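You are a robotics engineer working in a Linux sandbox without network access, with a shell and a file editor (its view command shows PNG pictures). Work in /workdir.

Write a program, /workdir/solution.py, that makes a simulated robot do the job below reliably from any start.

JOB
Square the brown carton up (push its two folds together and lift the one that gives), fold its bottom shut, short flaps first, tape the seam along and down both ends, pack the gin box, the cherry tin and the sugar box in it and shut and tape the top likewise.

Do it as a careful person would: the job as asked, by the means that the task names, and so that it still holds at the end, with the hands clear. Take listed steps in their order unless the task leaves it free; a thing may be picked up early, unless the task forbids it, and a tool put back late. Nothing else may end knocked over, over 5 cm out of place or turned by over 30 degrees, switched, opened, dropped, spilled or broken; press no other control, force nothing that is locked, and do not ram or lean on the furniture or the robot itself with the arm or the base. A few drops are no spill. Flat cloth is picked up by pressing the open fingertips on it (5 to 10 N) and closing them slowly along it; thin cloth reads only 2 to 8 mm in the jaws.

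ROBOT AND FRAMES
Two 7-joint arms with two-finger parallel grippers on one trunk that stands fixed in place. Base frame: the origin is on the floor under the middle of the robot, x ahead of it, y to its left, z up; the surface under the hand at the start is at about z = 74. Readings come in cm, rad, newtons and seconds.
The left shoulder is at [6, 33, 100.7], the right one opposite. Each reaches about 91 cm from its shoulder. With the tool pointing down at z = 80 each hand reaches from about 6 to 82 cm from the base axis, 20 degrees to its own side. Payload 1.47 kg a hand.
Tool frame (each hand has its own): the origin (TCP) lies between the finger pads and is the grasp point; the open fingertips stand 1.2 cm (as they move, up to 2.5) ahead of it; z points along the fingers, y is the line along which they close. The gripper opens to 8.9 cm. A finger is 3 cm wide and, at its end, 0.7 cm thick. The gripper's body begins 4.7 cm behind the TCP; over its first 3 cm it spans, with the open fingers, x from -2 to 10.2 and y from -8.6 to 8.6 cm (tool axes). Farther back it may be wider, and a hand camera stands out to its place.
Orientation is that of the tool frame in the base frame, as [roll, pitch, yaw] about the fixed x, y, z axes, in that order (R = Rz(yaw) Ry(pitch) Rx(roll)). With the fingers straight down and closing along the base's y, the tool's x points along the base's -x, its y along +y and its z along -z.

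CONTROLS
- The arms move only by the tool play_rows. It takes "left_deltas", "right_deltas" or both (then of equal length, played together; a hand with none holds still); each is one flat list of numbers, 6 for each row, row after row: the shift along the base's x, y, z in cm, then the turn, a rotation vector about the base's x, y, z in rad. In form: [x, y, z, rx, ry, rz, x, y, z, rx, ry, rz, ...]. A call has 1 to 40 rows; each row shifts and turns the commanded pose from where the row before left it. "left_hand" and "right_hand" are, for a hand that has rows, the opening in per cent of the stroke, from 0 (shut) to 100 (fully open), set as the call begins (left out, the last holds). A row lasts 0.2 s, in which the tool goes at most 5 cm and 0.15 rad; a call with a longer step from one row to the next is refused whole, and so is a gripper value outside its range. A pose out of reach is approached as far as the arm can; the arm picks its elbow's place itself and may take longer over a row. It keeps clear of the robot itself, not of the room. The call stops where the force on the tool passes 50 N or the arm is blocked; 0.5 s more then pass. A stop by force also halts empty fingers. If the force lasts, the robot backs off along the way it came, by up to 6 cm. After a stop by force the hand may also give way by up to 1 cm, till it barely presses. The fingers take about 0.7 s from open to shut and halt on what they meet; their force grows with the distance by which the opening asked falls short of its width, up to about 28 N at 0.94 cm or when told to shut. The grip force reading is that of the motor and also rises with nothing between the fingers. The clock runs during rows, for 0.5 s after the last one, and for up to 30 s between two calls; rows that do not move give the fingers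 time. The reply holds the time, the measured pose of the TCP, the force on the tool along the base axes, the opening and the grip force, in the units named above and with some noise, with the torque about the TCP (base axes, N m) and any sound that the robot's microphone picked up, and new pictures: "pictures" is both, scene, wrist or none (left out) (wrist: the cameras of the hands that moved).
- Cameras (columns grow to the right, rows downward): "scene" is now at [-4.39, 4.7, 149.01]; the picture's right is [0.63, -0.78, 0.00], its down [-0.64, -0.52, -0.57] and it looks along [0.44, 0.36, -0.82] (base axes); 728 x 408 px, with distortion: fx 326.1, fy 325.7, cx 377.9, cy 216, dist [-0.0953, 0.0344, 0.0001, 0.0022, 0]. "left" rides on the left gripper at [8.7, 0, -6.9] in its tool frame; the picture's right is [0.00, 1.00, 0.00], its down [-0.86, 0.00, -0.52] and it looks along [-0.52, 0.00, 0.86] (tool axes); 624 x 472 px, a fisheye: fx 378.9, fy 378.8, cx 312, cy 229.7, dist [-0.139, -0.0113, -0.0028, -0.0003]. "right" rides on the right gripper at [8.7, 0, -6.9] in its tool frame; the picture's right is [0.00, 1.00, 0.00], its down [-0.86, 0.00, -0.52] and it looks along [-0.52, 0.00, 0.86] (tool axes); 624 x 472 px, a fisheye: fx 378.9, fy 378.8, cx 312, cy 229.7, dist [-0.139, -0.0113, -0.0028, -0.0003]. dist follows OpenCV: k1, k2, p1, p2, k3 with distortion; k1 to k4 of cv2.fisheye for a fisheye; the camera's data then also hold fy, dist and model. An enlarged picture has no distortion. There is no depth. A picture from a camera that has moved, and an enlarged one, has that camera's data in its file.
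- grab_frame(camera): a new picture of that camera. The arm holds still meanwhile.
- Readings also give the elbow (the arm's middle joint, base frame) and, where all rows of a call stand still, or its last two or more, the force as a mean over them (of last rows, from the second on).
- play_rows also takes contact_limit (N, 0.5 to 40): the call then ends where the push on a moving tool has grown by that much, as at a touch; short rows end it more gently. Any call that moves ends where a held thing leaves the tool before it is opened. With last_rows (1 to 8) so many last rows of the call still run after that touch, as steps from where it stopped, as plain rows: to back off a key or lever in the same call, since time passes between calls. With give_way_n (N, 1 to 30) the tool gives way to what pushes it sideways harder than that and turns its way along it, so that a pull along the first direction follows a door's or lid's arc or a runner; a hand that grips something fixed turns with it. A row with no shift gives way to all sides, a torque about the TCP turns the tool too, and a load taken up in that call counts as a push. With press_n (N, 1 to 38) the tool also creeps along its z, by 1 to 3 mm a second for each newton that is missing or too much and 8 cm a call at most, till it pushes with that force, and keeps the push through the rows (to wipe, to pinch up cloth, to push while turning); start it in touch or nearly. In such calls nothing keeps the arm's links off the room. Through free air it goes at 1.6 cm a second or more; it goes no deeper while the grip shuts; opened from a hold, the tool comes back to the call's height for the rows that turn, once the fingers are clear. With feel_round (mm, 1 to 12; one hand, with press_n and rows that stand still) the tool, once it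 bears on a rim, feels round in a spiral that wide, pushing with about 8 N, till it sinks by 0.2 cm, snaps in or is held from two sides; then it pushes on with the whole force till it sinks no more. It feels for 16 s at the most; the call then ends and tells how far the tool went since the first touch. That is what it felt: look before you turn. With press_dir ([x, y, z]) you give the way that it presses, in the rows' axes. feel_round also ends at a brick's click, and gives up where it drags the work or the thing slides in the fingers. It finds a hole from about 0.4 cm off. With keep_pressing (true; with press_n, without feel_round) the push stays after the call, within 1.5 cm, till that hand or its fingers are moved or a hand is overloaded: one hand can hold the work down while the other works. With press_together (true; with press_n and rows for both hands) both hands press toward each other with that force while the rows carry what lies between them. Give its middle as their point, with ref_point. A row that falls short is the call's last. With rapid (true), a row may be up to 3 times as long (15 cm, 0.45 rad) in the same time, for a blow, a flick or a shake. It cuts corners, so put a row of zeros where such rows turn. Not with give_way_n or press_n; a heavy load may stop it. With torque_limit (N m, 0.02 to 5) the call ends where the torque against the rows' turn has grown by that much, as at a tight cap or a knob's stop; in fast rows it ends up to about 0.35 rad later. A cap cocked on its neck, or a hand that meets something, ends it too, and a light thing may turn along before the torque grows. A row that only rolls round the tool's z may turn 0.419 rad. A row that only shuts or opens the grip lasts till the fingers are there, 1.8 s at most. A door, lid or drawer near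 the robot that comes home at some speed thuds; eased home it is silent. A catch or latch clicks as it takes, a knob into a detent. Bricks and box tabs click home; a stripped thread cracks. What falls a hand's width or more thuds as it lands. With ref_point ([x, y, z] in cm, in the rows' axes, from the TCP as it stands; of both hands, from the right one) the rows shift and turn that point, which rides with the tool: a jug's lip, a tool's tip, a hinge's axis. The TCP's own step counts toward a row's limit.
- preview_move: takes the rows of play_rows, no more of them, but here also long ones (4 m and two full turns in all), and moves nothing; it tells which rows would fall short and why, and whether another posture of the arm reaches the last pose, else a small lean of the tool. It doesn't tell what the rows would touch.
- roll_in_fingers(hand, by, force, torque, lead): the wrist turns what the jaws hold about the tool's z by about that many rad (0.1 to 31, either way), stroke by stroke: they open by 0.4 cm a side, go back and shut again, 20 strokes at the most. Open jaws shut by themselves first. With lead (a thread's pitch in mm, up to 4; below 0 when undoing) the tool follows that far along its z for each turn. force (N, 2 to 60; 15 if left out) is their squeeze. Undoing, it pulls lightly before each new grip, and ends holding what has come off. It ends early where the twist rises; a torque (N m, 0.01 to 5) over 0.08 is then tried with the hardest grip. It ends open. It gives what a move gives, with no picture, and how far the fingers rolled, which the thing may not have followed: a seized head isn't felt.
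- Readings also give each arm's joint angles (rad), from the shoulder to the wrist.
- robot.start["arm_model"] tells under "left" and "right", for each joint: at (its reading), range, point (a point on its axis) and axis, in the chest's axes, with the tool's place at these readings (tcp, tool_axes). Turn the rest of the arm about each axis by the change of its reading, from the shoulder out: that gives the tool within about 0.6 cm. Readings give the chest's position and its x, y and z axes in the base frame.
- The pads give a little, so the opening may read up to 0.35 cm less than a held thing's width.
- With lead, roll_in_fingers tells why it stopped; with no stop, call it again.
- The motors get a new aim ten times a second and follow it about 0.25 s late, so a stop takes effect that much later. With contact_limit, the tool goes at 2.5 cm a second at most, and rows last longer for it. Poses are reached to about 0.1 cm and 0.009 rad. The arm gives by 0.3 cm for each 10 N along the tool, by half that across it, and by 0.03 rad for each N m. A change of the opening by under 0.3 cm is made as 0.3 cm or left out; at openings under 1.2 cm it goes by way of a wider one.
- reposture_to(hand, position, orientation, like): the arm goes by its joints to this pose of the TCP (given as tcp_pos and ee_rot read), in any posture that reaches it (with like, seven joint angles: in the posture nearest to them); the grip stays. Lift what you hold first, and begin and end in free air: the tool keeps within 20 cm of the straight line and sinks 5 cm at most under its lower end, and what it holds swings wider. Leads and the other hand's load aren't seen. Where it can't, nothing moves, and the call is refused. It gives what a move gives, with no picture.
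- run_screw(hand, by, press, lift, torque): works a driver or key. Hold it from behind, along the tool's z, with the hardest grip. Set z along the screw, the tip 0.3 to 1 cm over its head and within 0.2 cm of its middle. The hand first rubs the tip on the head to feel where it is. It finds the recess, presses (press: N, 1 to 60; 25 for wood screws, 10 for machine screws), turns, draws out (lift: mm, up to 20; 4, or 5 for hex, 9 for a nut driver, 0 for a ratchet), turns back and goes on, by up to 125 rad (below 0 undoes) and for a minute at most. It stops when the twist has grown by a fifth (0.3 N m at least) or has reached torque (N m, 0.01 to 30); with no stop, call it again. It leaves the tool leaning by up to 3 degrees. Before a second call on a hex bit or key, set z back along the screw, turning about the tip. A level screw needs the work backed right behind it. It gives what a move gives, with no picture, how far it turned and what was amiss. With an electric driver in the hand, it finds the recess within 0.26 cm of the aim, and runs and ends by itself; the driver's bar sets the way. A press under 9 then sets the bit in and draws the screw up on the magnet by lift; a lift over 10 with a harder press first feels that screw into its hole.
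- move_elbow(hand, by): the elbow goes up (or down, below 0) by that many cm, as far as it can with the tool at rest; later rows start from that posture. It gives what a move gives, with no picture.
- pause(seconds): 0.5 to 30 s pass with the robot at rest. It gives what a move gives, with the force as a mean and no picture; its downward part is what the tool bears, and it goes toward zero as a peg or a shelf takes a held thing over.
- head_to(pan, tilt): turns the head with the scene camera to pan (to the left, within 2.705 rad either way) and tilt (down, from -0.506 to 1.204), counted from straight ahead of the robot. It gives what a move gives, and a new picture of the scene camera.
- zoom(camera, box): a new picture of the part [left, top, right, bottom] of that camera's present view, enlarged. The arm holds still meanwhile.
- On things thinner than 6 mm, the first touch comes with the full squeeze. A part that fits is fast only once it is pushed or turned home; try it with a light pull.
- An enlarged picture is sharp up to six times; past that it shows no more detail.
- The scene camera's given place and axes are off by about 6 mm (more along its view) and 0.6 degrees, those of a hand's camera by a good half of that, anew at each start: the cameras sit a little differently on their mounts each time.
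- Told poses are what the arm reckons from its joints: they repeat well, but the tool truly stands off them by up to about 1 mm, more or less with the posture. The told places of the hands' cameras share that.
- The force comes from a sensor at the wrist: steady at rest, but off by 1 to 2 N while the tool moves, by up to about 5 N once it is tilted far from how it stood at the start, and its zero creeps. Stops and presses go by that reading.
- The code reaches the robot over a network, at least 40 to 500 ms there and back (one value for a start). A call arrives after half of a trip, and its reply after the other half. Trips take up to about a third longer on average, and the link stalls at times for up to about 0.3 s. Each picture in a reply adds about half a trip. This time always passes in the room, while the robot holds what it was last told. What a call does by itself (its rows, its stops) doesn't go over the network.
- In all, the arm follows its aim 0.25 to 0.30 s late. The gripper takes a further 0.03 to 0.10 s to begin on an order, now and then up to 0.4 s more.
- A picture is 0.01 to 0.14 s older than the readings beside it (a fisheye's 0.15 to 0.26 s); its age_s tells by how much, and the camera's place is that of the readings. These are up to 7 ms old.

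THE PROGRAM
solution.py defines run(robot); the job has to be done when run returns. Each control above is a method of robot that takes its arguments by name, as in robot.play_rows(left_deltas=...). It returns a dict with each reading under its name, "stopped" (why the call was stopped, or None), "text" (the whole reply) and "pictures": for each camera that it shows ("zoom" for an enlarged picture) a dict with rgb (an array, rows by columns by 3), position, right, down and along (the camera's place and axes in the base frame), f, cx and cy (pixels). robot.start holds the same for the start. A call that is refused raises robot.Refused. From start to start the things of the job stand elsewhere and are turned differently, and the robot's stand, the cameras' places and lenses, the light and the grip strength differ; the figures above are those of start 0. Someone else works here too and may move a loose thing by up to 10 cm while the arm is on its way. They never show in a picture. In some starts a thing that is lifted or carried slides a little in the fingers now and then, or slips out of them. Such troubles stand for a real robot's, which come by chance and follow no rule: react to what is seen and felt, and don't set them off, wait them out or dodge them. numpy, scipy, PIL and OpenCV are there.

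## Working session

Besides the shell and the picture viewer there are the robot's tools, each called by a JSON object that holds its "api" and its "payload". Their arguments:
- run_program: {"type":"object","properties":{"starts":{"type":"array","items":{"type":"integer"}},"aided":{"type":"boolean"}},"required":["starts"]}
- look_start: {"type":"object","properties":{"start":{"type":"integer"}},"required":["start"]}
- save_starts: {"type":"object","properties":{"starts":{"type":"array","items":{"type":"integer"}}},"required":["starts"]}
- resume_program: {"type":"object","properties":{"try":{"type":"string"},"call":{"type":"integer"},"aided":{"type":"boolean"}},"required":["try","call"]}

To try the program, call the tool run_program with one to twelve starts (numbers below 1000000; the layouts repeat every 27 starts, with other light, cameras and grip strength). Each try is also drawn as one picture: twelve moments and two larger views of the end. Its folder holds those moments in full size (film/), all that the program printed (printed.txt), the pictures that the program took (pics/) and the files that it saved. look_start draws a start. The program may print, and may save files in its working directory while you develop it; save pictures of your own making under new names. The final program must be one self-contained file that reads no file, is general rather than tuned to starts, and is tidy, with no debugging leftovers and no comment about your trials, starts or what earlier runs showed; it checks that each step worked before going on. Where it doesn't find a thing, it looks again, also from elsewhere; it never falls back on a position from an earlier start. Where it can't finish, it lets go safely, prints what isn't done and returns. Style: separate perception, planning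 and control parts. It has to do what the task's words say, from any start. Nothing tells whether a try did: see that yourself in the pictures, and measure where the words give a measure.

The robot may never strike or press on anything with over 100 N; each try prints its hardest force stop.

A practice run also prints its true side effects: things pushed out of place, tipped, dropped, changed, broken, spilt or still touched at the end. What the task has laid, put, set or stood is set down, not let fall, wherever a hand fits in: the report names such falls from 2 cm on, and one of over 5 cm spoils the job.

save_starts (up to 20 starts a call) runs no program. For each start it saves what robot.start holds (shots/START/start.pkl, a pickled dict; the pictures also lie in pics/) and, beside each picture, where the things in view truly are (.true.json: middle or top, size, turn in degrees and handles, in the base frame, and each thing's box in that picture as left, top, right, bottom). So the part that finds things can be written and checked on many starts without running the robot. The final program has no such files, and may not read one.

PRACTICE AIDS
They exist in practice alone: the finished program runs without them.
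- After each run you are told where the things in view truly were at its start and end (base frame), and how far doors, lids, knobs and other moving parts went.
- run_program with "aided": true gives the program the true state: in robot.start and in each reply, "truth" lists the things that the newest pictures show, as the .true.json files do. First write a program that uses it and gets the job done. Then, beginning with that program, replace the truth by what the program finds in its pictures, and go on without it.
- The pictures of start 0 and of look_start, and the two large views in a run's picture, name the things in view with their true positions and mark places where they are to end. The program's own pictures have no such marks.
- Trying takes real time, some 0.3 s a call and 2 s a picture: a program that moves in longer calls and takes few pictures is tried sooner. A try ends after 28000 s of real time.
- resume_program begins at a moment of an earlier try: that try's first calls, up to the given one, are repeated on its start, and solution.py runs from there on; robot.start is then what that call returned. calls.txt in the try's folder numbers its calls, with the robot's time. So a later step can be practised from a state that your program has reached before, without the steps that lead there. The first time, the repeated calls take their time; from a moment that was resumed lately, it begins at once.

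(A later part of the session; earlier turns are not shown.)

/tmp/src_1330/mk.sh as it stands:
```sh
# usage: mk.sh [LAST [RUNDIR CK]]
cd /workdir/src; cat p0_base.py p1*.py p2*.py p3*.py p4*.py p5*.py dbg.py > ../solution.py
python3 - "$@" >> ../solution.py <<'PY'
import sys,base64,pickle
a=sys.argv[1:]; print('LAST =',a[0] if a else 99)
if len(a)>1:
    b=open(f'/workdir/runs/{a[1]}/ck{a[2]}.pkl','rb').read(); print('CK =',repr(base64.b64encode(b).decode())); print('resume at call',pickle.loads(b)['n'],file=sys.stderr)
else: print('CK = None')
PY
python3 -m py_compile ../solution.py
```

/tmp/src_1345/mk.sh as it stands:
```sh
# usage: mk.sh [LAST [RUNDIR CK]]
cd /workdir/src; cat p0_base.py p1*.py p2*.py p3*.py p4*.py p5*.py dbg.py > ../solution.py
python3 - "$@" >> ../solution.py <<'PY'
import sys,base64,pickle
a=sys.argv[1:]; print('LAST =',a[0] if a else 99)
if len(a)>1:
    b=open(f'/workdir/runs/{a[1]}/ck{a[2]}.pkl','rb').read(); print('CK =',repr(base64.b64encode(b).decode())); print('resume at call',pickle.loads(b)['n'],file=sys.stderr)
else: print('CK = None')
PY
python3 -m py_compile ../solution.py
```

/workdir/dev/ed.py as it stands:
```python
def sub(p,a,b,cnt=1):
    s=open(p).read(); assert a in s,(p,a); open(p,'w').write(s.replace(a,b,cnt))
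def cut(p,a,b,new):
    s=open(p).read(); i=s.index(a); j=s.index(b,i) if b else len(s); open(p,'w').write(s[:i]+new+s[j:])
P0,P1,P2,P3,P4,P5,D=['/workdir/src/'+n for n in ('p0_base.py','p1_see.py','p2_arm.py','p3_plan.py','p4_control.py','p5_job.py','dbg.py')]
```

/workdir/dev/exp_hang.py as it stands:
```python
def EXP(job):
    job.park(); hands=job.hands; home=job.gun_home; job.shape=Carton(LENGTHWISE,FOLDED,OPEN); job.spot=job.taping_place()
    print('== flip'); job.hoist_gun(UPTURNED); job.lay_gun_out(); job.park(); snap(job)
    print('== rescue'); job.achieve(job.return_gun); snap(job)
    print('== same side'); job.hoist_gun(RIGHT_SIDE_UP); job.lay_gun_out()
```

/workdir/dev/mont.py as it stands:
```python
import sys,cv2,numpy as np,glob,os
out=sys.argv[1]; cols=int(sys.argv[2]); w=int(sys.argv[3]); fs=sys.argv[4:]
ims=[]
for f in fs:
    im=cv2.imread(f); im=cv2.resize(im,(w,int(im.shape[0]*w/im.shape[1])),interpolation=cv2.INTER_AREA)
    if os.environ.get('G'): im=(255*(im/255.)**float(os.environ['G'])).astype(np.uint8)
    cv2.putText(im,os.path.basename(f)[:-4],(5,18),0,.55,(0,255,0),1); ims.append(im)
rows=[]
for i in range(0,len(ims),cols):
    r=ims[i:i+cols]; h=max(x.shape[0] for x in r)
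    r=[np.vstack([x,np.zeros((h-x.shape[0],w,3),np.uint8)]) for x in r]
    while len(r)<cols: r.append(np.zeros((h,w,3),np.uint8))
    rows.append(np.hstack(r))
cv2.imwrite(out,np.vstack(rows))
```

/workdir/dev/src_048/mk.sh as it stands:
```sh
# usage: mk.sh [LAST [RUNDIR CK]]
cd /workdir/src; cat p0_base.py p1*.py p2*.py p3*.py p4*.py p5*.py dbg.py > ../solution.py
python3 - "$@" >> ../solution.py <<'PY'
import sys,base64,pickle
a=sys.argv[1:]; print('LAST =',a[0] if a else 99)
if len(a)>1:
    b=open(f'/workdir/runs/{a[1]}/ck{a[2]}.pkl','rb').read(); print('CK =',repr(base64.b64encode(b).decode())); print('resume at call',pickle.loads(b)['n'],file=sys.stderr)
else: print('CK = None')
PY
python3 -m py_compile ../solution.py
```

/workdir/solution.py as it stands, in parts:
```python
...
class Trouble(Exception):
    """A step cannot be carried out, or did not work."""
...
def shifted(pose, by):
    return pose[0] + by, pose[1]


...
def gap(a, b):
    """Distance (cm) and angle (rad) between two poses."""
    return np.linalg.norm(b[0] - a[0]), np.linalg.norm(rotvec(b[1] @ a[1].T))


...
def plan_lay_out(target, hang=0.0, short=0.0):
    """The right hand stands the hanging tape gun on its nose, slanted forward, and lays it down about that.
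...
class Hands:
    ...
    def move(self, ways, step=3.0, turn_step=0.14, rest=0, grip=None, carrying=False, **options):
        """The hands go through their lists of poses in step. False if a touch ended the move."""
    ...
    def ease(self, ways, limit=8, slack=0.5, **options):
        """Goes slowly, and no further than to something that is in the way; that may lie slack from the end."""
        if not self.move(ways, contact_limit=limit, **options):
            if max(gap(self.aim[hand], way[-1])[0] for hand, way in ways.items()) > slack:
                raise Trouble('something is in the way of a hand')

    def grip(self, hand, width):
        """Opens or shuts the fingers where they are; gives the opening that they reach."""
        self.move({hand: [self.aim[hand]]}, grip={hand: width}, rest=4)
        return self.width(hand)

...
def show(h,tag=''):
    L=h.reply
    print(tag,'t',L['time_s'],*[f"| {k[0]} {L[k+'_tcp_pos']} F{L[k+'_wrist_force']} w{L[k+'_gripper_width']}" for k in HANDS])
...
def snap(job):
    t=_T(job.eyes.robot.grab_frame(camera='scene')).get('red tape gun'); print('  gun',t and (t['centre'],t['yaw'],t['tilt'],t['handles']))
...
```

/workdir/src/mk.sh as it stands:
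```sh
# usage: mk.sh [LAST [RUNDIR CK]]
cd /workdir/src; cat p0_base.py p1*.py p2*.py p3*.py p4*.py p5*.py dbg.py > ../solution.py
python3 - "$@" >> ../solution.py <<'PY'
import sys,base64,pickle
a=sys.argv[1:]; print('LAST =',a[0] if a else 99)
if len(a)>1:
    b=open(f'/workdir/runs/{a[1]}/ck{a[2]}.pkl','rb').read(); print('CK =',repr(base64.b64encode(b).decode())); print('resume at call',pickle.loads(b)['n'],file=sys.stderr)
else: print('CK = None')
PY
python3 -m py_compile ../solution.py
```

```bash
cd /workdir; sed -n 400,800p src/p5_job.py; cat src/p6_run.py
```

```text
        def plan_for(spot):
            return {**plan_tape(shut, spot), 'hold': ways_of(plan_hold(shut, spot, 18))}
        return self.choose(plan_for, tape_targets(self.room, self.things))

    def turn_for_taping(self):
        self.turn(LENGTHWISE, self.taping_place())

    def turn_for_folding(self):
        self.turn(CROSSWISE, folding_target(self.room, bulks(self.things)))

    # ---- taping

    def gun_seat(self):
        """How far off its planned place in the hand the tape gun is seen."""
        place, tool = self.hands.pose('right')
        axes = tool @ GRASP_AXES.T
        return hub_offset(self.eyes.wrist('right'), place - axes @ GRASP, axes)

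    def clear_of_carton(self, poses, opening=5.5):
        return min(clearance(hand_points(pose, opening), self.obstacles()[1:]) for pose in poses) > 0.5

    def can_take_gun(self):
        """Whether the tape gun lies so that the hand can take it up for work."""
        gun, home = self.things[GUN], self.gun_home
        plan = plan_gun(gun, self.room)
        return (abs(wrap(gun.yaw)) < 45 and gun.y > home.y - 7 and self.clear_of_carton(plan['down']['right'])
                and self.hands.margin(ways_of(plan)) > 0)

    def hoist_gun(self, stance):
        """Lifts the tape gun by the end of its handle, so that it hangs from the fingers."""
        hands, plan_for = self.hands, partial(plan_hoist, stance, self.things[GUN])
        pitches = [pitch for pitch in (25, 0, -20, -35) if self.clear_of_carton(ways_of(plan_for(pitch))['right'])]
        plan = plan_for(self.choose(plan_for, pitches or [0]))
        if not pitches or hands.margin(ways_of(plan)) < 0:
            self.gun_misses += 2
            raise Trouble('there is no getting at the handle of the tape gun')
        log('hoist', self.things[GUN])
        self.swing('right', ways_of(plan)['right'])
        hands.grip('right', 5.5)
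        self.gun_misses += 1
        hands.ease(plan['near'], 4)
        hands.ease(plan['down'], 4, step=0.4)
        hands.take('right', GUN, HANGING)
        hands.move(plan['up'], step=2)
        self.gun_misses = 0
        show(hands, 'hoisted'); snap(self)

    def lay_gun_out(self):
        """Lays the hanging tape gun down right side up: in its own place, or as much nearer as the hand needs."""
        hands, home = self.hands, self.gun_home
        places = [Spot(x, home.y, home.yaw) for x in np.arange(home.x, self.room.front + 1, -4)] or [home]
        target = self.things[GUN] = self.choose(plan_lay_out, places, enough=1)
        self.swing('right', ways_of(plan_lay_out(target))['right'])
        hands.wait(1)
        hang = np.degrees(np.arcsin(np.clip(hands.torque('right') @ target.across / GUN_MOMENT, -0.7, 0.7)))
        log('lay out', target, hang, hands.torque('right')); snap(self)
        plan = plan_lay_out(target, hang)
        hands.move(plan['near'], step=2.5, turn_step=0.1, rest=3)
        show(hands, 'slanted'); log(hands.torque('right')); snap(self)
        if hands.move(plan['stand'], step=0.25, contact_limit=3):
            raise Trouble('the tape gun does not reach down to the table')
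        show(hands, 'stood')
        plan = plan_lay_out(target, hang, 3 - gap(hands.aim['right'], plan['stand']['right'][0])[0])
        hands.ease(plan['lay'], 15)
        show(hands, 'lying'); snap(self)
        self.set_gun_down(plan['down'])
        hands.move(plan['up'])
        snap(self)

    def shove_gun(self, stance):
        """Slides the tape gun out into the open, where it comes to lie flat; it may be leaning on something."""
        hands, gun, home = self.hands, self.things[GUN], self.gun_home
        if gun.world((ROLL[0], 0, 0))[1] < home.y - 16:
            raise Trouble('the tape gun lies among other things')
        plan_for = partial(plan_shove, gun, shove_way(stance, gun, home))
        slants = [(lean, pitch) for lean in (8, 25, 40) for pitch in (0, 20, 35)]
        slants = [slant for slant in slants if self.clear_of_carton(plan_for(*slant)['down']['right'], 0)] or slants[6:]
        plan = plan_for(*self.choose(lambda slant: plan_for(*slant), slants))
        log('shove', gun, shove_way(stance, gun, home), slants[0]); snap(self)
        self.swing('right', ways_of(plan)['right'])
        hands.grip('right', 0)
        hands.ease(plan['near'], 4)
        if hands.move(plan['down'], contact_limit=3):
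            raise Trouble('the tape gun is not under the fingers')
        with suppress(Trouble):    # it may topple from under the fingers
            hands.drag(plan['slide'], 8)
        show(hands, 'shoved'); snap(self)
        self.withdraw()

    def set_gun_right(self, stance):
        """Lays the tape gun so that the hand can take it up for work."""
        if stance is ON_SIDE or self.gun_misses > 1:
            self.gun_misses = min(self.gun_misses, 1)
            self.shove_gun(stance)
            stance = self.locate(GUN)
        if stance is ON_SIDE:
            raise Trouble('the tape gun has not toppled')
        if stance is UPTURNED or not self.can_take_gun():
            self.hoist_gun(stance)
            self.lay_gun_out()

    def set_gun_down(self, down):
        """Lowers the tape gun till the table bears it, and lets go. It may hang lower than it was grasped."""
        hands, zero = self.hands, self.hands.forces()
        hands.move(down, contact_limit=8)
        hands.press(['right'], -Z, 4, 2 + gap(hands.aim['right'], down['right'][-1])[0], zero)
        show(hands, 'laid')
        hands.release('right', 5.5)

    def hover_over_gun(self):
        """Brings the right hand over the tape gun, in a posture for taping, and sees that the gun lies ready there."""
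        for _ in range(4):
            taking = ways_of(plan_gun(self.things[GUN], self.room))['right'][1:]
            whole = taking + ways_of(plan_tape(self.shape, self.spot))['right']
            self.swing('right', whole if self.hands.margin(dict(right=whole)) > 0 else taking)
            self.hands.grip('right', 5.5)
            if self.sight('right', GUN):
                return
        raise Trouble('the tape gun does not stay in its place')

    def take_gun(self):
        """Takes the tape gun up; gives its seat in the hand."""
        hands = self.hands
        if self.gun_misses > 1:
            self.set_gun_right(self.locate(GUN))
        self.hover_over_gun()
        plan = plan_gun(self.things[GUN], self.room)
        hands.move(plan['near'])
        self.gun_misses += 1
        hands.ease(dict(right=plan['behind']['right'] + plan['down']['right']), 5, slack=1.2)
        hands.press(['right'], -Z, 4, 1.6)
        hands.move(dict(right=[shifted(hands.aim['right'], Z * 0.33)]))    # the fingertips advance as they close
        hands.take('right', GUN, GUN_LOAD)
        self.gun_misses = 0
        show(hands, 'gripped')
        seat = self.gun_seat()
        hands.move(plan['up'], step=2.5)
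        return seat

    def carry_gun(self, way):
        """Takes the gun to the start of the way: straight there, unless the arm needs another posture for the way."""
        if self.hands.can_follow('right', way):
            self.hands.move(dict(right=way[:1]), step=2.5, turn_step=0.1)
        else:
            log('The gun has to swing', self.hands.joints('right'))
            self.swing('right', way)

    def ready_gun(self):
        """Brings the gun beside the carton; gives the force read in free air, with it slanted and upright."""
        weights, plan = [], plan_tape(self.shape, self.spot)
        self.carry_gun(ways_of(plan)['right'])
        for stage in ('slanted', 'upright'):
            self.hands.move(plan[stage], step=2.5, turn_step=0.1, rest=3)
            weights.append((self.hands.aim['right'][1] @ GRASP_AXES.T, self.hands.force('right')))
        log('weights', weights[0][1], weights[1][1], self.hands.joints('right')); slip(self.hands)
        return weights

    def tape(self):
        """Holds the long flaps shut and lays a strip up the far wall, along the seam and down the near wall."""
        hands = self.hands
        self.put_gun_back()
        self.stand_back()
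        if hands.margin(ways_of(plan_tape(self.shape, self.spot))) < -2:
            self.tip(self.shape, self.taping_place())
            self.stand_back()
        seat = self.take_gun()
        roller = Roller(hands, self.ready_gun())
        pitch = self.approach(lambda pitch: plan_hold(self.shape, self.spot, pitch), (18, 26, 10))
        hold, plan = plan_hold(self.shape, self.spot, pitch), plan_tape(self.shape, self.spot)
        track = seam_track(self.shape, self.spot)
        hands.grip('left', 6)
        zero = hands.forces()
        hands.ease(hold['down'], 25)
        hands.ease(hold['shut'], 25, grip=dict(left=4))
        hands.press(['left'], -Z, 12, 1.0, zero)
        show(hands, 'held'); truth(hands)
        hands.move(plan['above'], step=2)
        slide = self.gun_seat() - seat
        log('seat', seat, slide)
        if not hands.holds('right') or np.hypot(slide[0] / 1.5, slide[2]) > 0.9:
            raise Trouble('the tape gun has slid in the fingers')
        hands.ease(plan['enter'], 4)
        if not roller.feel(track['far_wall'][:1]):
            raise Trouble('the roller does not meet the carton')
        hands.heard('rip')
        roller.feel(track['far_wall'][1:])
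        roller.climb(track['far_edge'])
        begun = hands.heard('rip')
        roller.feel(track['start'])
        self.shape = self.shape.with_flaps(SHUT)
        hands.move(hold['lift'], step=1.0, grip=dict(left=4.6))
        hands.move(hold['aside'], step=1.5, grip=dict(left=0))
        hands.press(['left'], -Z, 10, 3.0)
        show(hands, 'aside'); truth(hands); slip(hands)
        roller.feel(track['seam'])
        roller.run(track['near_edge'])
        roller.feel(track['near_wall'])
        slip(hands)
        cut = hands.heard('snap') or any(roller.run([mark]) or hands.heard('snap') for mark in track['cut'])
        hands.move(plan['leave'], step=2)
        hands.move(hold['up'])
        if not (begun and cut):
            raise Trouble('the tape was not cut' if begun else 'the tape did not take on the far wall')
        self.check_tape()

    def check_tape(self):
        self.stand_back()
        if min(taped_share(self.eyes.head(self.spot.world(self.shape.points * 1.2)), self.shape, self.spot)) < 0.7:
            raise Trouble('the strip is not all there')

    def put_gun_back(self):
        """Lays the gun down in its place, if the hand holds it. It may hang lower than it was grasped."""
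        hands = self.hands
        if not hands.holds('right'):
            return
        if hands.load('right') is HANGING:
            return self.lay_gun_out()
        self.things[GUN] = self.gun_home
        plan = plan_gun(self.gun_home, self.room)
        hands.move(plan_tape(self.shape, self.spot)['slanted'], step=2.5, turn_step=0.1)
        self.carry_gun(ways_of(plan)['right'])
        hands.move(plan['over'], step=2.5)
        slip(hands)
        self.set_gun_down(plan['down'])
        hands.move({'right': plan['over']['right'][1:]})

    def return_gun(self):
        """Lays the gun where it was taken from; takes it up again if it has come to lie elsewhere."""
        for _ in range(3):
            self.put_gun_back()
            if not self.sight('right', GUN):
                self.hover_over_gun()
            gun, home = self.things[GUN], self.gun_home
            if gun.distance(home) < 3 and abs(wrap(gun.yaw - home.yaw)) < 15:
                return
            self.take_gun()
        raise Trouble('the tape gun is not back in its place')

    # ---- packing

    def tip_on_end(self):
        self.look_round()
        target = packing_target(self.room, bulks(self.things))
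        self.tip(Carton(ON_END, OPEN, SHUT), Spot(max(target.x, 48), target.y, 0))

    def tip_upright(self):
        self.tip(Carton(LENGTHWISE, OPEN, SHUT), packing_target(self.room, bulks(self.things)))

    def around(self, name):
        """All that stands round a good."""
        others = {other: spot for other, spot in self.things.items() if other != name}
        return bulks(others) + fixtures(self.room) + self.obstacles()[1:]

    def choose_grasp(self, name, spot, needed):
        """A way to take a good up at the spot that leaves the hand and the arm the needed room, if there is one."""
        for grasp in grasps(name, spot, self.around(name), needed)[:6]:
            if self.hands.margin(ways_of(plan_pick(name, grasp))) > 0.6 + needed:
                return grasp

    def choose_drag(self, name):
        """Which good to slide where, for the hand to get at the named one."""
        spot = self.things[name]
        for target in drag_targets(name, spot, self.room, self.around(name)):
            if self.choose_grasp(name, target, 1.5):
                return name, target
        for other in sorted(set(self.things) - {name, GUN}, key=lambda other: spot.distance(self.things[other])):
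            start = self.things[other]
            for target in drag_targets(other, start, self.room, self.around(other)):
                if target.distance(spot) > start.distance(spot) + 7:
                    return other, target
        raise Trouble(f'there is no getting at the {name}')

    def drag(self, name, target):
        hands = self.hands
        log('drag', name, self.things[name], target)
        slants = [(lean, pitch) for lean in (10, 22) for pitch in (10, 22, 34, 44)]
        slant = self.choose(lambda slant: plan_drag(name, self.things[name], target, *slant), slants)
        plan = plan_drag(name, self.things[name], target, *slant)
        self.swing('left', ways_of(plan)['left'])
        hands.move(plan['over'], grip=dict(left=STROKE))
        if self.sight('left', name):
            plan = plan_drag(name, self.things[name], target, *slant)
            hands.move(plan['near'], grip=dict(left=0), rest=3)
            hands.ease(plan['down'], 5, slack=1.0)
            hands.drag(plan['slide'], 6)
            self.things[name] = target
            hands.move(plan['up'])

    def pick(self, name):
        """Takes a good up, after making room for the hand if need be."""
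        hands, opening = self.hands, GOODS[name][1] + 1.5
        for _ in range(8):
            grasp = self.choose_grasp(name, self.things[name], 0.4)
            log('grasp', name, grasp)
            if grasp is None:
                self.drag(*self.choose_drag(name))
                continue
            plan = plan_pick(name, grasp)
            self.swing('left', ways_of(plan)['left'])
            hands.move(plan['over'], grip=dict(left=opening))
            if self.sight('left', name):
                break
            if self.in_carton(name):
                return
        else:
            raise Trouble(f'the {name} could not be got at')
        seen = self.things[name]
        self.things[name] = Spot(seen.x, seen.y, grasp.yaw + wrap(seen.yaw - grasp.yaw, SHAPES[name].period))
        plan = plan_pick(name, self.things[name])
        hands.move(plan['near'])
        hands.ease(plan['down'], 5)
        hands.take('left', name)
        hands.move(plan['up'])
        show(hands, 'picked'); in_hand(self, name)

    def put_good_back(self):
        hands, name = self.hands, self.hands.holds('left')
        if name is None:
            return
        plan = plan_pick(name, self.things[name])
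        self.swing('left', ways_of(plan)['left'])
        hands.move(plan['over'])
        hands.move(plan['down'], contact_limit=4)
        hands.release('left', GOODS[name][1] + 1.5)
        hands.move(plan['up'])

    def place(self, name):
        hands = self.hands
        self.approach(lambda _: plan_place(name, self.spot, self.mirror), [None])
        in_hand(self, name)
        plan = plan_place(name, self.spot, self.mirror)
        hands.move(plan['near'])
        hands.ease(plan['down'], 5, slack=1.5)
        show(hands, 'down')
        if not hands.holds('left'):
            raise Trouble(f'the {name} has slipped out')
        hands.release('left', GOODS[name][1] + 0.6)
        hands.move(plan['up'], step=2)
        self.things[name] = slot(name, self.spot, self.mirror)
        share = share_seen(self.eyes.wrist('left'), name, self.things[name], FLOOR)
        log('seen', share); goods(self)
        if share < 0.2:
            self.locate(name)

    def pack(self, name):
        self.put_good_back()
        self.stand_back()
        if self.mirror is None:
            self.mirror = max(MIRRORS, key=lambda mirror: min(
                self.hands.margin(ways_of(plan_place(good, self.spot, mirror))) for good in SLOTS))
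        if not self.in_carton(name):
            self.pick(name)
        if self.hands.holds('left'):
            self.place(name)
        if not self.in_carton(name):
            raise Trouble(f'the {name} is not in the carton')
        del self.things[name]
        self.packed.append(name)

    def in_carton(self, name):
        return np.all(np.abs(self.spot.local(self.things[name].foot)[:2]) < (LONG, SHORT))

    def parts(self):
        """The parts of the job in their order, each with its steps."""
        return [
            ('finding the things', [self.survey]),
            ('squaring the carton up', [self.square]),
            ('folding its bottom shut', [self.stand_up, self.fold_short_flaps, self.turn_for_taping,
                                         self.fold_long_flaps]),
            ('taping its bottom', [self.tape]),
            ('laying the tape gun aside', [self.return_gun]),
            ('turning it over', [self.tip_on_end, self.tip_upright]),
            *[(f'packing the {name}', [partial(self.pack, name)]) for name in SLOTS],
            ('folding its top shut', [self.turn_for_folding, self.fold_short_flaps, self.turn_for_taping,
                                      partial(self.fold_long_flap, 'right'), partial(self.fold_long_flap, 'left')]),
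            ('taping its top', [self.tape]),
            ('putting the tape gun back', [self.return_gun]),
            ('taking the hands away', [self.park]),
        ]

    def achieve(self, step):
        """Does a step, and begins it anew if it runs into trouble."""
        for attempt in range(1, TRIES + 1):
            try:
                if attempt > 1:
                    self.withdraw()
                return step()
            except (Trouble, self.hands.robot.Refused) as trouble:
                if attempt == TRIES:
                    raise
                print(f'Beginning a step anew: {trouble}.')
                troubled(self)


def run(robot):
    job = Job(robot)
    parts = job.parts()
    undone = [name for name, _ in parts]
    for name, steps in parts:
        try:
            for step in steps:
                job.achieve(step)
            undone.remove(name)
        except Exception as trouble:
            print(f'Giving up {name}: {trouble}.')
            job.let_go()
            if steps != [job.return_gun]:
                break
    print(f'Not done: {"; ".join(undone)}.' if undone else 'The carton is packed, and taped at its bottom and its top.')
```

```bash
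cd /workdir; sed -n 300,540p src/p3_plan.py
```

```text
    def hovering(self, off, by=np.zeros(3)):
        return gun_pose(self.point + self.normal * (ROLLER_RADIUS + off) + by, self.axes)

    def pressing(self, error):
        return self.hovering(0, error - gun_give(self.axes) @ self.normal * self.force)


def seam_track(shape, spot):
    """The roller's way up the far wall, along the seam and down the near wall, where the gun tilts to cut."""
    end = LONG + SKIN
    tail = 4.8    # the roller has to stop short of the wall's middle

    def mark(along, depth, slope, lean, force):
        return Mark(spot.world((along, 0, shape.top - depth)), spot.along * cos(slope) + Z * sin(slope),
                    gun_axes(spot, lean), force)
    return dict(far_wall=[mark(end, depth, 0, 7, force) for depth, force in ((tail, 5.5), (3, 5.1), (0.9, 4.7))],
                far_edge=[mark(end - 0.15, 0.3, 30, 8, 4.7), mark(end - 0.25, 0.15, 60, 10, 5)],
                start=[mark(end - 0.6, 0, 90, 12, 6), mark(9.5, 0, 90, 12, 8), mark(6.5, 0, 90, 12, 8)],
                seam=[mark(3, 0, 90, 20, 6), mark(-2, 0, 90, 32, 5.5), mark(-7, 0, 90, 44, 5.5),
                      mark(1 - end, 0, 90, 50, 5.5)],
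                near_edge=[mark(0.6 - end, 0, 105, 50, 5), mark(-0.15 - end, 0.6, 110, 50, 4.5),
                           mark(-0.1 - end, 0.75, 135, 50, 4.5), mark(-0.6 - end, 0.4, 180, 50, 0),
                           mark(-0.3 - end, 1.2, 180, 50, 0)],
                near_wall=[mark(-end, depth, 180, 50, 5) for depth in (1.2, 2.4, 3.7, tail)],
                cut=[mark(-end, tail - 0.2, 180, lean, 3.2) for lean in (45, 42, 39, 36, 33)]
                + [mark(-end, 4.4, 180, lean, 4.3) for lean in (42, 37, 32, 28)])


def plan_gun(gun, room):
    """The right hand takes the tape gun up, coming down well behind its roll; or lays it down."""
    def stage(*heights, behind=0.0):
        axes = np.column_stack([gun.along, gun.across, Z]) @ GRASP_AXES
        return dict(right=[(gun.world(GRASP + (-behind, 0, 2.9 + height)), axes) for height in heights])
    high = shifted(stage(22)['right'][0], X * min(0, room.back - 20 - gun.world(GRASP)[0]))
    return dict(over=dict(right=[high] + stage(10)['right']), near=stage(6, behind=0.9),
                behind=stage(1.2, behind=0.9), down=stage(0.7), up=dict(right=stage(3, 10)['right'] + [high]))


PINCH, NOSE = np.array([-3.2, 0, 2.9]), 28.0    # a place near the handle's end, and how far the nose is from it
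PIVOT = 1.7                                     # how far ahead of the TCP a pinched thing turns
GUN_MOMENT = 0.67                               # N m, of the gun's weight about that place
HANGING = Load([], -Z, hanging=((17, 6), (26, 4)))


def hoisted(place, camera_side):
    return np.array([min(place[0], 60), place[1], TABLE + NOSE + 10]), frame(-Z, camera_side)


def plan_hoist(stance, gun, pitch):
    """The right hand pinches the tape gun's handle from above and lifts it. The gun pivots between the fingers
    till it hangs nose down, with its right side toward the camera."""
    place, camera_side = gun.world(PINCH), gun.along * stance.axes[2, 2]
    pose = backed((place, frame(pointing(gun, 'right', 0, pitch), camera_side)), PIVOT)
    stages = dict(over=[shifted(pose, Z * 20)], near=[shifted(pose, Z * 9)], down=[pose],
                  up=[shifted(pose, Z * 12), hoisted(place, camera_side)])
    return {name: dict(right=way) for name, way in stages.items()}


def plan_lay_out(target, hang=0.0, short=0.0):
    """The right hand stands the hanging tape gun on its nose, slanted forward, and lays it down about that.
    With the fingers straight down, the nose hangs forward by the angle hang; it may hang short."""
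    nose, first = target.world(X * (PINCH[0] + NOSE)), max(hang - 6, 2)

    def pose(slant, height=0.0):
        pitch = np.interp(slant, (first, 70), (max(12 - hang, 24), np.interp(target.x, (42, 56), (12, 30))))
        place = nose + (Z * cos(slant) - target.along * sin(slant)) * (NOSE - short) + Z * height
        return backed((place, frame(pointing(target, 'right', 0, pitch), target.along)), PIVOT)
    stages = dict(over=[hoisted(target.world(X * 8), target.along)], near=[pose(first, 7), pose(first, 3)],
                  stand=[pose(first, -3)], lay=[pose(slant) for slant in np.linspace(first, 80, 11)[1:]],
                  down=[pose(84)], up=[pose(84, 12)])
    return {name: dict(right=way) for name, way in stages.items()}


def plan_shove(gun, way, lean, pitch):
    """The right hand presses on the tape gun's head, however high that is, and slides it along the way."""
    tool = frame(pointing(Spot(0, 0, 0), 'right', lean, pitch), -Y)

    def pose(share, height):
        return stand(gun.world((ROLL[0], 0, height)) + way * share, tool)
    stages = dict(over=[shifted(pose(0, 22), X * min(0, 55 - gun.x))], near=[pose(0, 14)], down=[pose(0, 4)],
                  slide=[pose(share, 5.5) for share in (0.2, 0.4, 0.6, 0.8, 1)])
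    return {name: dict(right=poses) for name, poses in stages.items()}


def shove_way(stance, gun, home):
    """A way toward the free side of the tape gun's own place, within reach; one that topples it from its side."""
    way = home.world((ROLL[0], 4, 0)) - gun.world((ROLL[0], 0, 0)) - X * max(0, home.x - 50)
    if stance is ON_SIDE:
        return gun.across * np.copysign(9, way @ gun.across)
    return unit(way) * np.clip(np.linalg.norm(way), 4, 9)


def plan_tape(shape, spot):
    """The right hand carries the tape gun over the carton, from beside it and back to there."""
    track = seam_track(shape, spot)
    first, last, aside = track['far_wall'][0], track['cut'][2], spot.across * -15
    beside = first.point - first.normal * 3 + aside + Z * 12
    main_marks = track['start'][0], *track['seam'][::3], track['near_wall'][-1], last
    stages = dict(slanted=[gun_pose(beside, track['near_wall'][0].axes)], upright=[gun_pose(beside, first.axes)],
                  above=[first.hovering(2, Z * 8)], enter=[first.hovering(1.5, Z * 4), first.hovering(1.0)],
                  tape=[mark.hovering(0) for mark in main_marks],
                  leave=[last.hovering(2.5), last.hovering(2.5, Z * 11), last.hovering(-10, aside + Z * 12)])
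    return {name: dict(right=way) for name, way in stages.items()}


def hand_at_gun(gun):
    return Bulk(Spot(*gun.world((-3, 0, 0))[:2], gun.yaw), (12, 6.5), 30)


def tape_targets(room, things):
    """Places for taping, the likeliest first: far from the robot the seam has to point at the right shoulder's side."""
    obstacles = bulks(things) + [hand_at_gun(things[GUN])]
    x = max(room.front + 11.5, min(50, room.back - 20))
    y, yaw = np.interp(x, (42, 54, 62), (10, 4, -4)), (51 - x) * 1.2
    targets = [Spot(x, y + dy, yaw + swing) for dy in (0, -3, 3, -6, 6, 9, 12) for swing in (0, -8, 8)]
    return [t for t in targets if clearance(t.world(footprint(LONG, SHORT)), obstacles) > 3] or targets


def footprint(along, across):
    return np.array([(x, y, 0.5) for x in np.linspace(-along, along, 14) for y in np.linspace(-across, across, 21)])


def flat_target(spot, room, obstacles):
    """Where the flat carton has to lie for the hands to have room at its folds."""
    rim = footprint(13.1, FOLD)
    origin = Spot(0, 0, 0)
    down = plan_square(FLAT, origin, 0)['down']
    hands = origin.local(np.vstack([hand_points(down['left'][0], 0), hand_points(down['right'][0], 0)]))
    room_now = min(clearance(spot.world(rim), obstacles), 1.0)
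    best_x = max(room.front + 8, min(48, room.back - 18))

    def worth(target):
        way = min(clearance(spot.toward(target, share).world(rim), obstacles) for share in (0.25, 0.5, 0.75, 1))
        return (min(clearance(target.world(hands), obstacles), 2) + 5 * min(way - room_now, 0)
                - 0.1 * max(abs(target.x - best_x) - 3, 0) - 0.03 * max(abs(target.yaw) - 8, 0)
                - 0.01 * target.distance(spot) - 0.2 * (target is not spot))

    return max([spot] + [Spot(x, spot.y + dy, spot.yaw * share) for x in np.linspace(spot.x, best_x, 4)
                         for dy in range(-8, 9) for share in (1, 0.6, 0.3, 0)], key=worth)


# How each good is held: how far off its middle, and how far the hand leans toward its camera.
HOLDS = {'gin box': (-1.4, 0), 'cherry tin': (0, 22), 'sugar box': (1.5, 0)}
# Their places on the carton's floor (along, across, bearing of the camera), in the order of packing.
# The hand fits between the carton's walls only aslant, which sets this pattern.
SLOTS = {'gin box': (-0.9, 0.7, 228), 'cherry tin': (-7.75, 2.25, -36), 'sugar box': (6.6, -2.6, 135)}
MIRRORS = (-1, 1), (-1, -1), (1, 1), (1, -1)    # the ways round in which it can lie
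# The openings that each thing may read in the fingers (a good also on its side), and how far down it may reach.
GRIPS = {GUN: (1.9, 2.5), **{name: (height - 0.5, width + 0.5) for name, (_, width, height) in GOODS.items()}}
REACHES = {None: 3, GUN: 20, **dict.fromkeys(GOODS, 5)}
FLOOR, CARRY = 0.72, 23.5    # heights over the table: the carton's floor, and the foot of a good on its way in


def hold_pose(name, spot, height=0.0):
    """The left hand round a good, with its camera toward the spot's x."""
    offset, lean = HOLDS[name]
    tool = frame(-Z * cos(lean) - spot.along * sin(lean), spot.along)
    return touch(spot.world((offset, 0, 1.6 + sin(lean) + height)) + tool[:, 2] * 0.7, tool, GOODS[name][1])


def grasps(name, spot, obstacles, needed):
    """The ways round in which the open hand has the needed room at a good, the handiest first."""
    length, width, _ = GOODS[name]
    yaws = range(-150, 180, 20) if length == width else (spot.yaw, spot.yaw + 180)
    spots = [Spot(spot.x, spot.y, wrap(yaw)) for yaw in sorted(yaws, key=lambda yaw: abs(wrap(yaw + 60)))]
    return [s for s in spots if clearance(hand_points(hold_pose(name, s), width + 1.5), obstacles) > needed]


def plan_pick(name, grasp):
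    high = hold_pose(name, Spot(min(grasp.x, 60), grasp.y - 2, grasp.yaw), CARRY)
    return dict(over=dict(left=[high, hold_pose(name, grasp, 9)]), near=dict(left=[hold_pose(name, grasp, 4.2)]),
                down=dict(left=[hold_pose(name, grasp)]), up=dict(left=[hold_pose(name, grasp, 9), high]))


def slot(name, spot, mirror):
    along, across, camera = SLOTS[name]
    flip = np.array([*mirror, 0])
    return Spot(*spot.world(flip * (along, across, 0))[:2], spot.yaw + bearing(flip * heading(camera)))


def plan_place(name, spot, mirror):
    """A good goes in a little nearer to the middle than its place, and moves over just above the other goods."""
    place = slot(name, spot, mirror)
    entry = Spot(*(place.foot - spot.along * 0.12 * spot.local(place.foot)[0])[:2], place.yaw)

    def stage(*stops):
        return dict(left=[hold_pose(name, at, height) for at, height in stops])
    return dict(over=stage((entry, CARRY)), near=stage((entry, 19.5)),
                down=stage((entry, 7), (place, 5.2), (place, FLOOR - 0.1)), up=stage((place, CARRY)))


def plan_drag(name, spot, target, lean, pitch):
    """The left hand, with its slim side toward the window, presses on a good and slides it to the target."""
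    tool = frame(pointing(Spot(0, 0, 0), 'right', lean, pitch), -Y)
    corner = -np.sign(tool[2, :2]) * (1.45, 0.5)

    def pose(share, height):
        return touch(spot.toward(target, share).foot + Z * (GOODS[name][2] + height), tool, x=corner[0], y=corner[1])
    shares = np.linspace(0, 1, 2 + int(spot.distance(target) / 6))[1:]
    return dict(over=dict(left=[shifted(pose(0, 20), X * min(0, 64 - spot.x) - Y * 3), backed(pose(0, 3), 6)]),
                near=dict(left=[pose(0, 3)]), down=dict(left=[pose(0, 0.4)]),
                slide=dict(left=[pose(share, 0) for share in shares]), up=dict(left=[pose(1, 8), pose(1, 20)]))


def drag_targets(name, spot, room, obstacles):
    """The places in easy reach to which a good can slide in a straight line, the nearest first."""
    length, width, _ = GOODS[name]
    rim = drum(width / 2, 0, Z) if length == width else footprint(length / 2, width / 2)
    needed = min(clearance(spot.world(rim), obstacles) - 0.1, 0.8)
    targets = [Spot(x, y, spot.yaw)
               for x in np.arange(room.front + 6, 75, 2.0) for y in room.left - np.arange(10, 30, 2.0)]
    for target in sorted(targets, key=spot.distance):
        way = np.vstack([spot.toward(target, share).world(rim) for share in np.linspace(0.1, 1, 10)])
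        if spot.distance(target) > 3 and clearance(way, obstacles) > needed:
            hand = hand_points(plan_drag(name, spot, target, 14, 16)['slide']['left'][-1], 0)
            if clearance(hand, obstacles) > 0.5:
                yield target


def clear_target(x, y, half, obstacles):
    """The place nearest to (x, y), along y, where the carton leaves the hands room beside it."""
    targets = [Spot(x, y + dy, 0) for dy in (0, 3, -3, 6, -6, 9, -9)]
    return max(targets, key=lambda target: min(clearance(target.world(footprint(*half)), obstacles), 5))


def folding_target(room, obstacles):
    return clear_target(max(room.front + 9, 46), room.left - 46, (SHORT, LONG), obstacles)


def packing_target(room, obstacles):
    return clear_target(max(room.front + 10, min(46, room.back - 21)), room.left - 42, (LONG, SHORT), obstacles)
```

```bash
cd /workdir; ls runs/076_start15 runs/076_start15/film runs/076_start15/pics | head -70; tail -8 runs/076_start15/calls.txt | cut -c1-600; cat src/dbg.py | sed -n 1,126p
```

```text
runs/076_start15:
calls.txt
ck0.pkl
film
film.png
log.txt
pics
printed.txt
solution.py

runs/076_start15/film:
00_0s.png
01_9s.png
02_15s.png
03_22s.png
04_37s.png
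05_44s.png
06_54s.png
07_67s.png
08_74s.png
09_81s.png
10_87s.png
11_96s.png

runs/076_start15/pics:
000_left.json
000_left.png
000_right.json
000_right.png
000_scene.json
000_scene.png
004_scene.json
004_scene.png
005_scene.json
005_scene.png
006_zoom.json
006_zoom.png
010_left.json
010_left.png
014_left.json
014_left.png
019_right.json
019_right.png
023_right.json
023_right.png
026_scene.json
026_scene.png
027_zoom.json
027_zoom.png
028_scene.json
028_scene.png
029_zoom.json
029_zoom.png
030_zoom.json
030_zoom.png
041_scene.json
041_scene.png
046_scene.json
046_scene.png
048_scene.json
048_scene.png
32 77.9 s reposture_to
33 80.6 s reposture_to
34 82.4 s pause
35 82.7 s grab_frame
36 86.3 s play_rows
37 86.7 s grab_frame
38 91.0 s play_rows
39 95.8 s play_rows
import pickle, base64, time, traceback, sys, builtins
_LOG=[None]
def print(*a,file=None):
    if _LOG[0] is None: _LOG[0]=open('log.txt','w',buffering=1)
    builtins.print(*a,file=_LOG[0])
    s=' '.join(map(str,a))
    if s.startswith(('Begin','FAILED','END','TRUE','MOVED','SOUND','While','The ')): builtins.print(s[:200])
np.set_printoptions(precision=2,suppress=True,linewidth=200)
def _f(x):
    if isinstance(x,(float,np.floating)): return round(float(x),2)
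    if isinstance(x,Spot): return '(%.1f %.1f %.1f)'%(x.x,x.y,x.yaw)
    return x
def log(*a): print(*[_f(x) for x in a])
def show(h,tag=''):
    L=h.reply
    print(tag,'t',L['time_s'],*[f"| {k[0]} {L[k+'_tcp_pos']} F{L[k+'_wrist_force']} w{L[k+'_gripper_width']}" for k in HANDS])
def _T(r): return {t['name']:t for t in r.get('truth',[])}
def _tl(T):
    s=' '.join(f"{n[13:].replace(' flap','').replace('bottom','B').replace('top','T').replace(' ','').replace('wall','W').replace('front','f').replace('back','b').replace('left','l').replace('right','r')}={t['now']:.0f}" for n,t in sorted(T.items()) if 'now' in t and abs(t['now'])>1.5)
    c=T.get('brown carton'); return s+' | '+str(c and (c['centre'],c['yaw'],c['tilt']))
def truth(h,tag='',cam='scene',quiet=False):
    if not AIDED[0]: return {}
    T=_T(h.robot.grab_frame(camera=cam))
    if not quiet: print('  #',tag,_tl(T))
    return T
def check(job,m):
    spot=m.spot if m else job.spot
    T=_T(job.eyes.robot.last); o=''
    W=[T.get('brown carton'+n) for n in ('',' back wall',' left wall',' right wall')]
    for a,b in ((0,1),(2,3)):
        if W[a] and W[b] and isinstance(job.shape,Carton):
            c=(np.array(W[a]['centre'])+W[b]['centre'])/2; o='err %.2f %.2f z%.1f yaw %.1f'%(spot.x-c[0],spot.y-c[1],c[2],wrap(spot.yaw-bearing(np.array(W[a]['centre'])-W[b]['centre']),90))
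    if isinstance(job.shape,Sleeve) and W[0]:
        y=W[0]['yaw']; c=np.array(W[0]['centre'])+heading(y)*8.1; o='err %.2f %.2f yaw %.1f'%(spot.x-c[0],spot.y-c[1],wrap(spot.yaw-y,90))
    log('carton',job.spot,'->',spot,m and 'q%.2f h%.2f k%.2f'%(m.quality,m.hidden,m.kept),o)
def check_all(job):
    T=_T(job.eyes.robot.last); log('room',job.room.front,job.room.left,job.room.leaflet,'fix',*job.eyes.fix.values())
    for n,p in job.things.items():
        t=T.get('red '+n if n==GUN else n)
        if t: b=t['handles'][0] if n==GUN else t['centre']; log(' ',n,p,'err',p.x-b[0],p.y-b[1],wrap(p.yaw-t['yaw'],SHAPES[n].period))
    check(job,None)
def goods(job):
    T=_T(job.eyes.robot.last)
    for n in GOODS:
        if n in T: log('  ',n,job.spot.local(np.array(T[n]['centre'])),wrap(T[n]['yaw']-job.spot.yaw,180),T[n]['tilt'])
def slip(h):
    if not AIDED[0]: return
    t=_T(h.robot.grab_frame(camera='right')).get('red tape gun')
    if not t: print('  slip: no gun'); return
    p,R=h.pose('right'); F=R@GRASP_AXES.T
    c=F.T@(np.array(t['centre'])-p)+GRASP; g=F.T@(np.array(t['handles'][0])-p)+GRASP; d=c-g
    print('  slip h',g,'about v %.1f about w %.1f'%(np.degrees(np.arctan2(d[2],d[0])),np.degrees(np.arctan2(d[1],d[0]))-10.4))
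def swung(hand,margin,q,n):
    if margin<1 or n>1: log('swing',hand,margin,q,n)
def rolled(r,mark):
    h=r.hands; o=[l for l in h.reply['text'].split('\n') if 'heard' in l]
    log('  roll',mark.point,round(float(np.degrees(np.arcsin(mark.axes[2,1])))),'F',r.force(mark.axes),'err',r.error,*o)
def in_hand(job,name):
    if not AIDED[0]: return
    h=job.hands; t=_T(h.robot.grab_frame(camera='left')).get(name)
    if t:
        p,R=h.pose('left'); p0,R0=hold_pose(name,Spot(0,0,0)); d=R0@R.T@(np.array(t['centre'])-p)+p0-Z*(TABLE+GOODS[name][2]/2)
        log('  in hand',d,'yaw',wrap(t['yaw']-bearing(R[:,0]),180),'tilt',t['tilt'])
def snap(job):
    t=_T(job.eyes.robot.grab_frame(camera='scene')).get('red tape gun'); print('  gun',t and (t['centre'],t['yaw'],t['tilt'],t['handles']))
def troubled(job):
    print(traceback.format_exc(limit=-2,chain=False)); show(job.hands,'TROUBLE'); truth(job.hands,'TROUBLE')
AIDED=[False]; FRESH=0
class Proxy:
    def __init__(s,robot,n): s.r=robot; s.n=n; s.start=s.last=robot.start; s.Refused=robot.Refused; AIDED[0]='truth' in robot.start; s.seen={}; s.job=None; s.quiet=set()
    def __getattr__(s,k):
        f=getattr(s.r,k)
        def g(**kw):
            s.n+=1; before=s.job.hands.reply; s.last=r=f(**kw)
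            if k=='reposture_to':
                hd=kw['hand']; q0=np.array(before[hd+'_joint angles']); q1=np.array(r[hd+'_joint angles']); a=s.job.hands.arms[hd]
                cl=a.clearance(q0+(q1-q0)*np.linspace(0,1,40)[:,None],s.job.obstacles()[-1:]).min()
                print('  repo',s.n,hd,q0,'->',q1,'off %.2f'%(np.abs(q1-kw['like']).max() if 'like' in kw else -1),'max %.2f'%np.abs(q1-q0).max(),'dt %.1f'%(r['time_s']-before['time_s']),'clear %.1f'%cl,[l for l in r['text'].split('\n') if not l.startswith(('time','left_','right_','chest','head pan','right joints','left joints'))])
            if k=='preview_move':
                if 'every row is in' not in r['text']: print('preview',r['text'][:500])
                return r
            for l in r['text'].split('\n'):
                if 'leant' in l: print('SOUND',s.n,l,r.get('left_joint angles'),r.get('right_joint angles'))
                if 'heard' in l and not set(l[6:].replace(',',' ').split())<={'rip','snap'}: print('SOUND',s.n,l)
            if k in('play_rows','reposture_to') and s.job.things:
                for hd in HANDS:
                    q=np.array([r[hd+'_joint angles']]); G=s.job.hands.arms[hd].balls(q); c=np.concatenate([g[0] for g in G],1); rr=np.concatenate([g[1] for g in G])
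                    for nm,b in zip(('leaf','win'),fixtures(s.job.room)):
                        d=(b.distance(c)-rr)[0]+.5
                        if d.min()<0.7: print('  close',s.n,hd,nm,'ball',d.argmin(),round(d.min(),1),q[0])
            for n,t in _T(r).items():
                if n in GOODS or n=='red tape gun':
                    if sys._getframe(4).f_code.co_name=='drag' or sys._getframe(5).f_code.co_name=='drag': s.quiet.add(n)
                    c=np.array(t['centre']); m=n.replace('red ','')
                    if n in s.seen and np.linalg.norm(c-s.seen[n])>1 and m not in s.job.hands.held.values() and m not in s.job.packed and m not in s.quiet: print('TRUE MOVE',s.n,n,s.seen[n],c,t['yaw'],t['tilt'])
                    s.seen[n]=c; s.quiet.discard(m)
            s.quiet|=set(s.job.hands.held.values())
            return r
        return g
def run(robot):
    robot=Proxy(robot,0); job=robot.job=Job(robot); first=0; notes=[]
    if CK:
        ck=pickle.loads(base64.b64decode(CK)); robot.n=ck['n']; first=ck['k']+1
        mk=lambda v: Spot(*v)
        st=lambda m:[s for s in (LYING,CROSSWISE,LENGTHWISE,ON_END) if np.allclose(s,m)][0]
        job.things={n:mk(v) for n,v in ck['things'].items()}; job.spot=mk(ck['spot']); job.shape=FLAT if ck['shape'] is None else Carton(st(ck['shape'][0]),*ck['shape'][1:])
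        r=ck['room']; job.hands.room=Room(r[0],r[1],mk(r[2])); job.hands.aim=ck['aim']; job.eyes.edges=r[:2]; job.eyes.fix=ck['fix']; job.eyes.wide=dict(ck['wide'],rgb=np.zeros(ck['wide']['rgb'],np.uint8))
        if FRESH: job.hands.aim={h:job.hands.pose(h) for h in HANDS}; robot.n=FRESH
        for k,v in ck['more'].items(): setattr(job,k,v)
        job.gun_home=mk(ck['home']) if 'home' in ck else job.things[GUN]
        if ck['k'] in (6,18): job.hands.note('right',GUN,GUN_LOAD)
    steps=[s for _,part in job.parts() for s in part]; T0=time.time()
    for k in range(first,len(steps)):
        step=steps[k]; name=getattr(step,'__name__',None) or step.func.__name__+' '+step.args[0]; t0=time.time(); print('==',k,name,'call',robot.n,'t',job.hands.reply['time_s'])
        try: job.achieve(step)
        except Exception:
            print(traceback.format_exc(limit=-3)); truth(job.hands,'FAILED'); print('FAILED in',k,name); job.let_go(); break
        t=lambda p:(p.x,p.y,p.yaw)
        pickle.dump(dict(n=robot.n,k=k,things={n:t(p) for n,p in job.things.items()},spot=t(job.spot),shape=None if job.shape is FLAT else (job.shape.stance,job.shape.flaps,job.shape.other_flaps),
            room=(job.room.front,job.room.left,t(job.room.leaflet)),aim=job.hands.aim,fix=job.eyes.fix,wide={**{a:b for a,b in job.eyes.wide.items() if a!='rgb'},'rgb':job.eyes.wide['rgb'].shape},
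            home=t(job.gun_home),more=dict(packed=job.packed,mirror=job.mirror)),open(f'ck{k}.pkl','wb'))
        if k==LAST: break
    if 'EXP' in globals():
        try: EXP(job)
        except Exception: print(traceback.format_exc(limit=-3)); print('FAILED exp')
    print('END after',k,name,'call',robot.n,'real %.0f'%(time.time()-T0))
```

```bash
cd /workdir; python3 dev/mont.py pics/a.png 2 700 runs/076_start15/film/10_87s.png runs/076_start15/film/11_96s.png runs/076_start18/film/10*.png runs/076_start18/film/11*.png
```

```text
(no output)
```

View /workdir/pics/a.png

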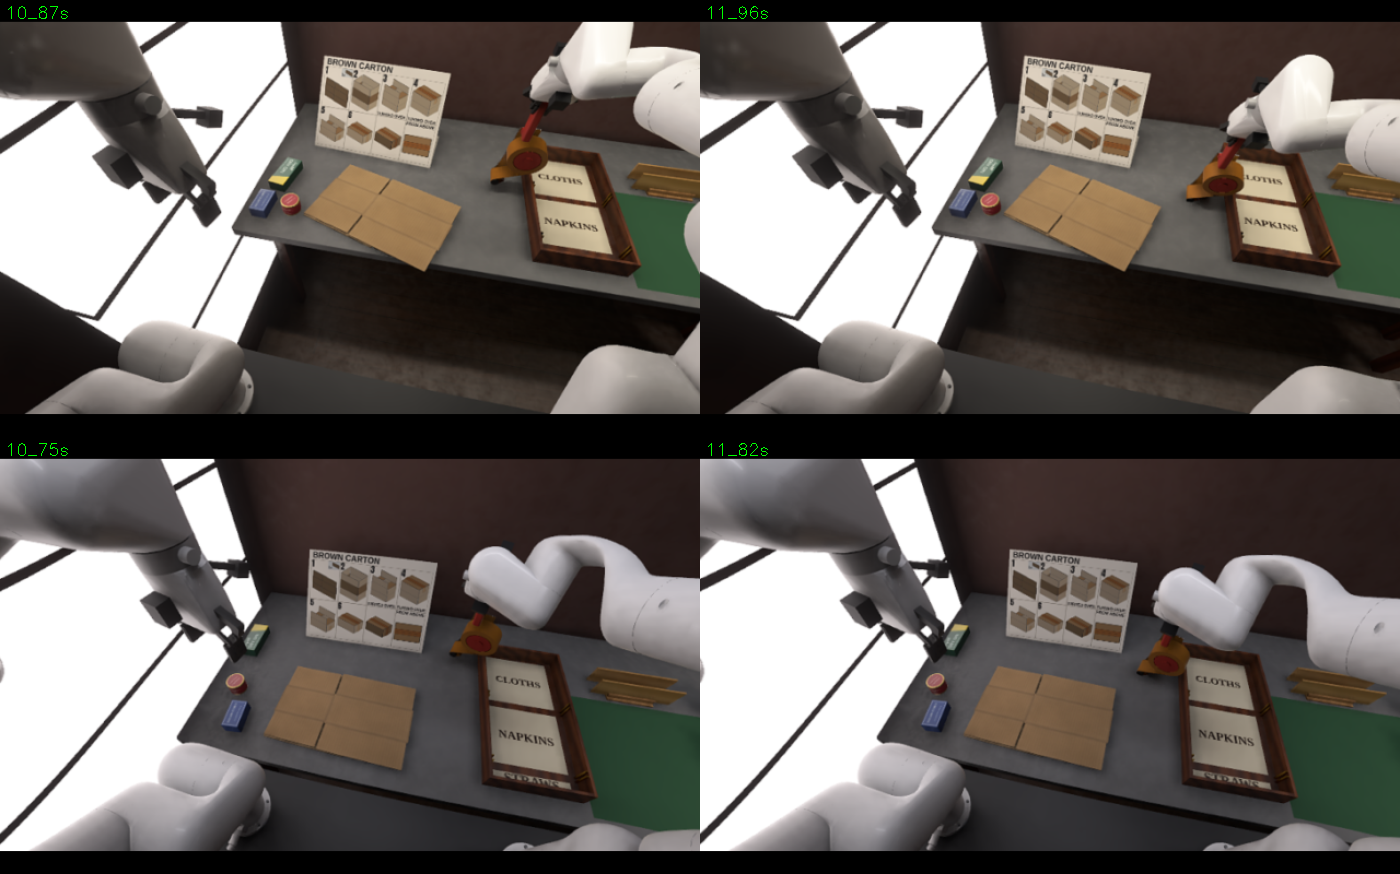

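```bash
cd /workdir; cat > /tmp/e.py <<'EOF'
exec(open('/workdir/dev/ed.py').read())
sub(P5,"""        hands.ease(plan['lay'], 15)
        show(hands, 'lying'); snap(self)
""","""        hands.slide_over('right', plan['lay']['right'], 12)
        show(hands, 'lying'); snap(self)
""")
sub(P4,"""    def grip(self, hand, width):
""","""    def slide_over(self, hand, way, limit):
        \"\"\"Goes along the way, and a little higher from then on wherever that would press harder than the limit.\"\"\"
        rise = 0.0
        for pose in way:
            while not self.move({hand: [shifted(pose, Z * rise)]}, contact_limit=limit):
                rise += 0.4
                if rise > 4:
                    raise Trouble('something is in the way of a hand')
            show(self, 'slide %.1f' % rise)

    def grip(self, hand, width):
""")
sub(P3,"max(12 - hang, 24)","max(15 - hang, 24)")
sub(P3,"stand=[pose(first, -3)]","stand=[pose(first, -4)]")
sub(P5,"plan_lay_out(target, hang, 3 - gap(","plan_lay_out(target, hang, 4 - gap(")
EOF
python3 /tmp/e.py; sh src/mk.sh 0; cat dev/exp_hang.py >> solution.py
```

```text
(no output)
```

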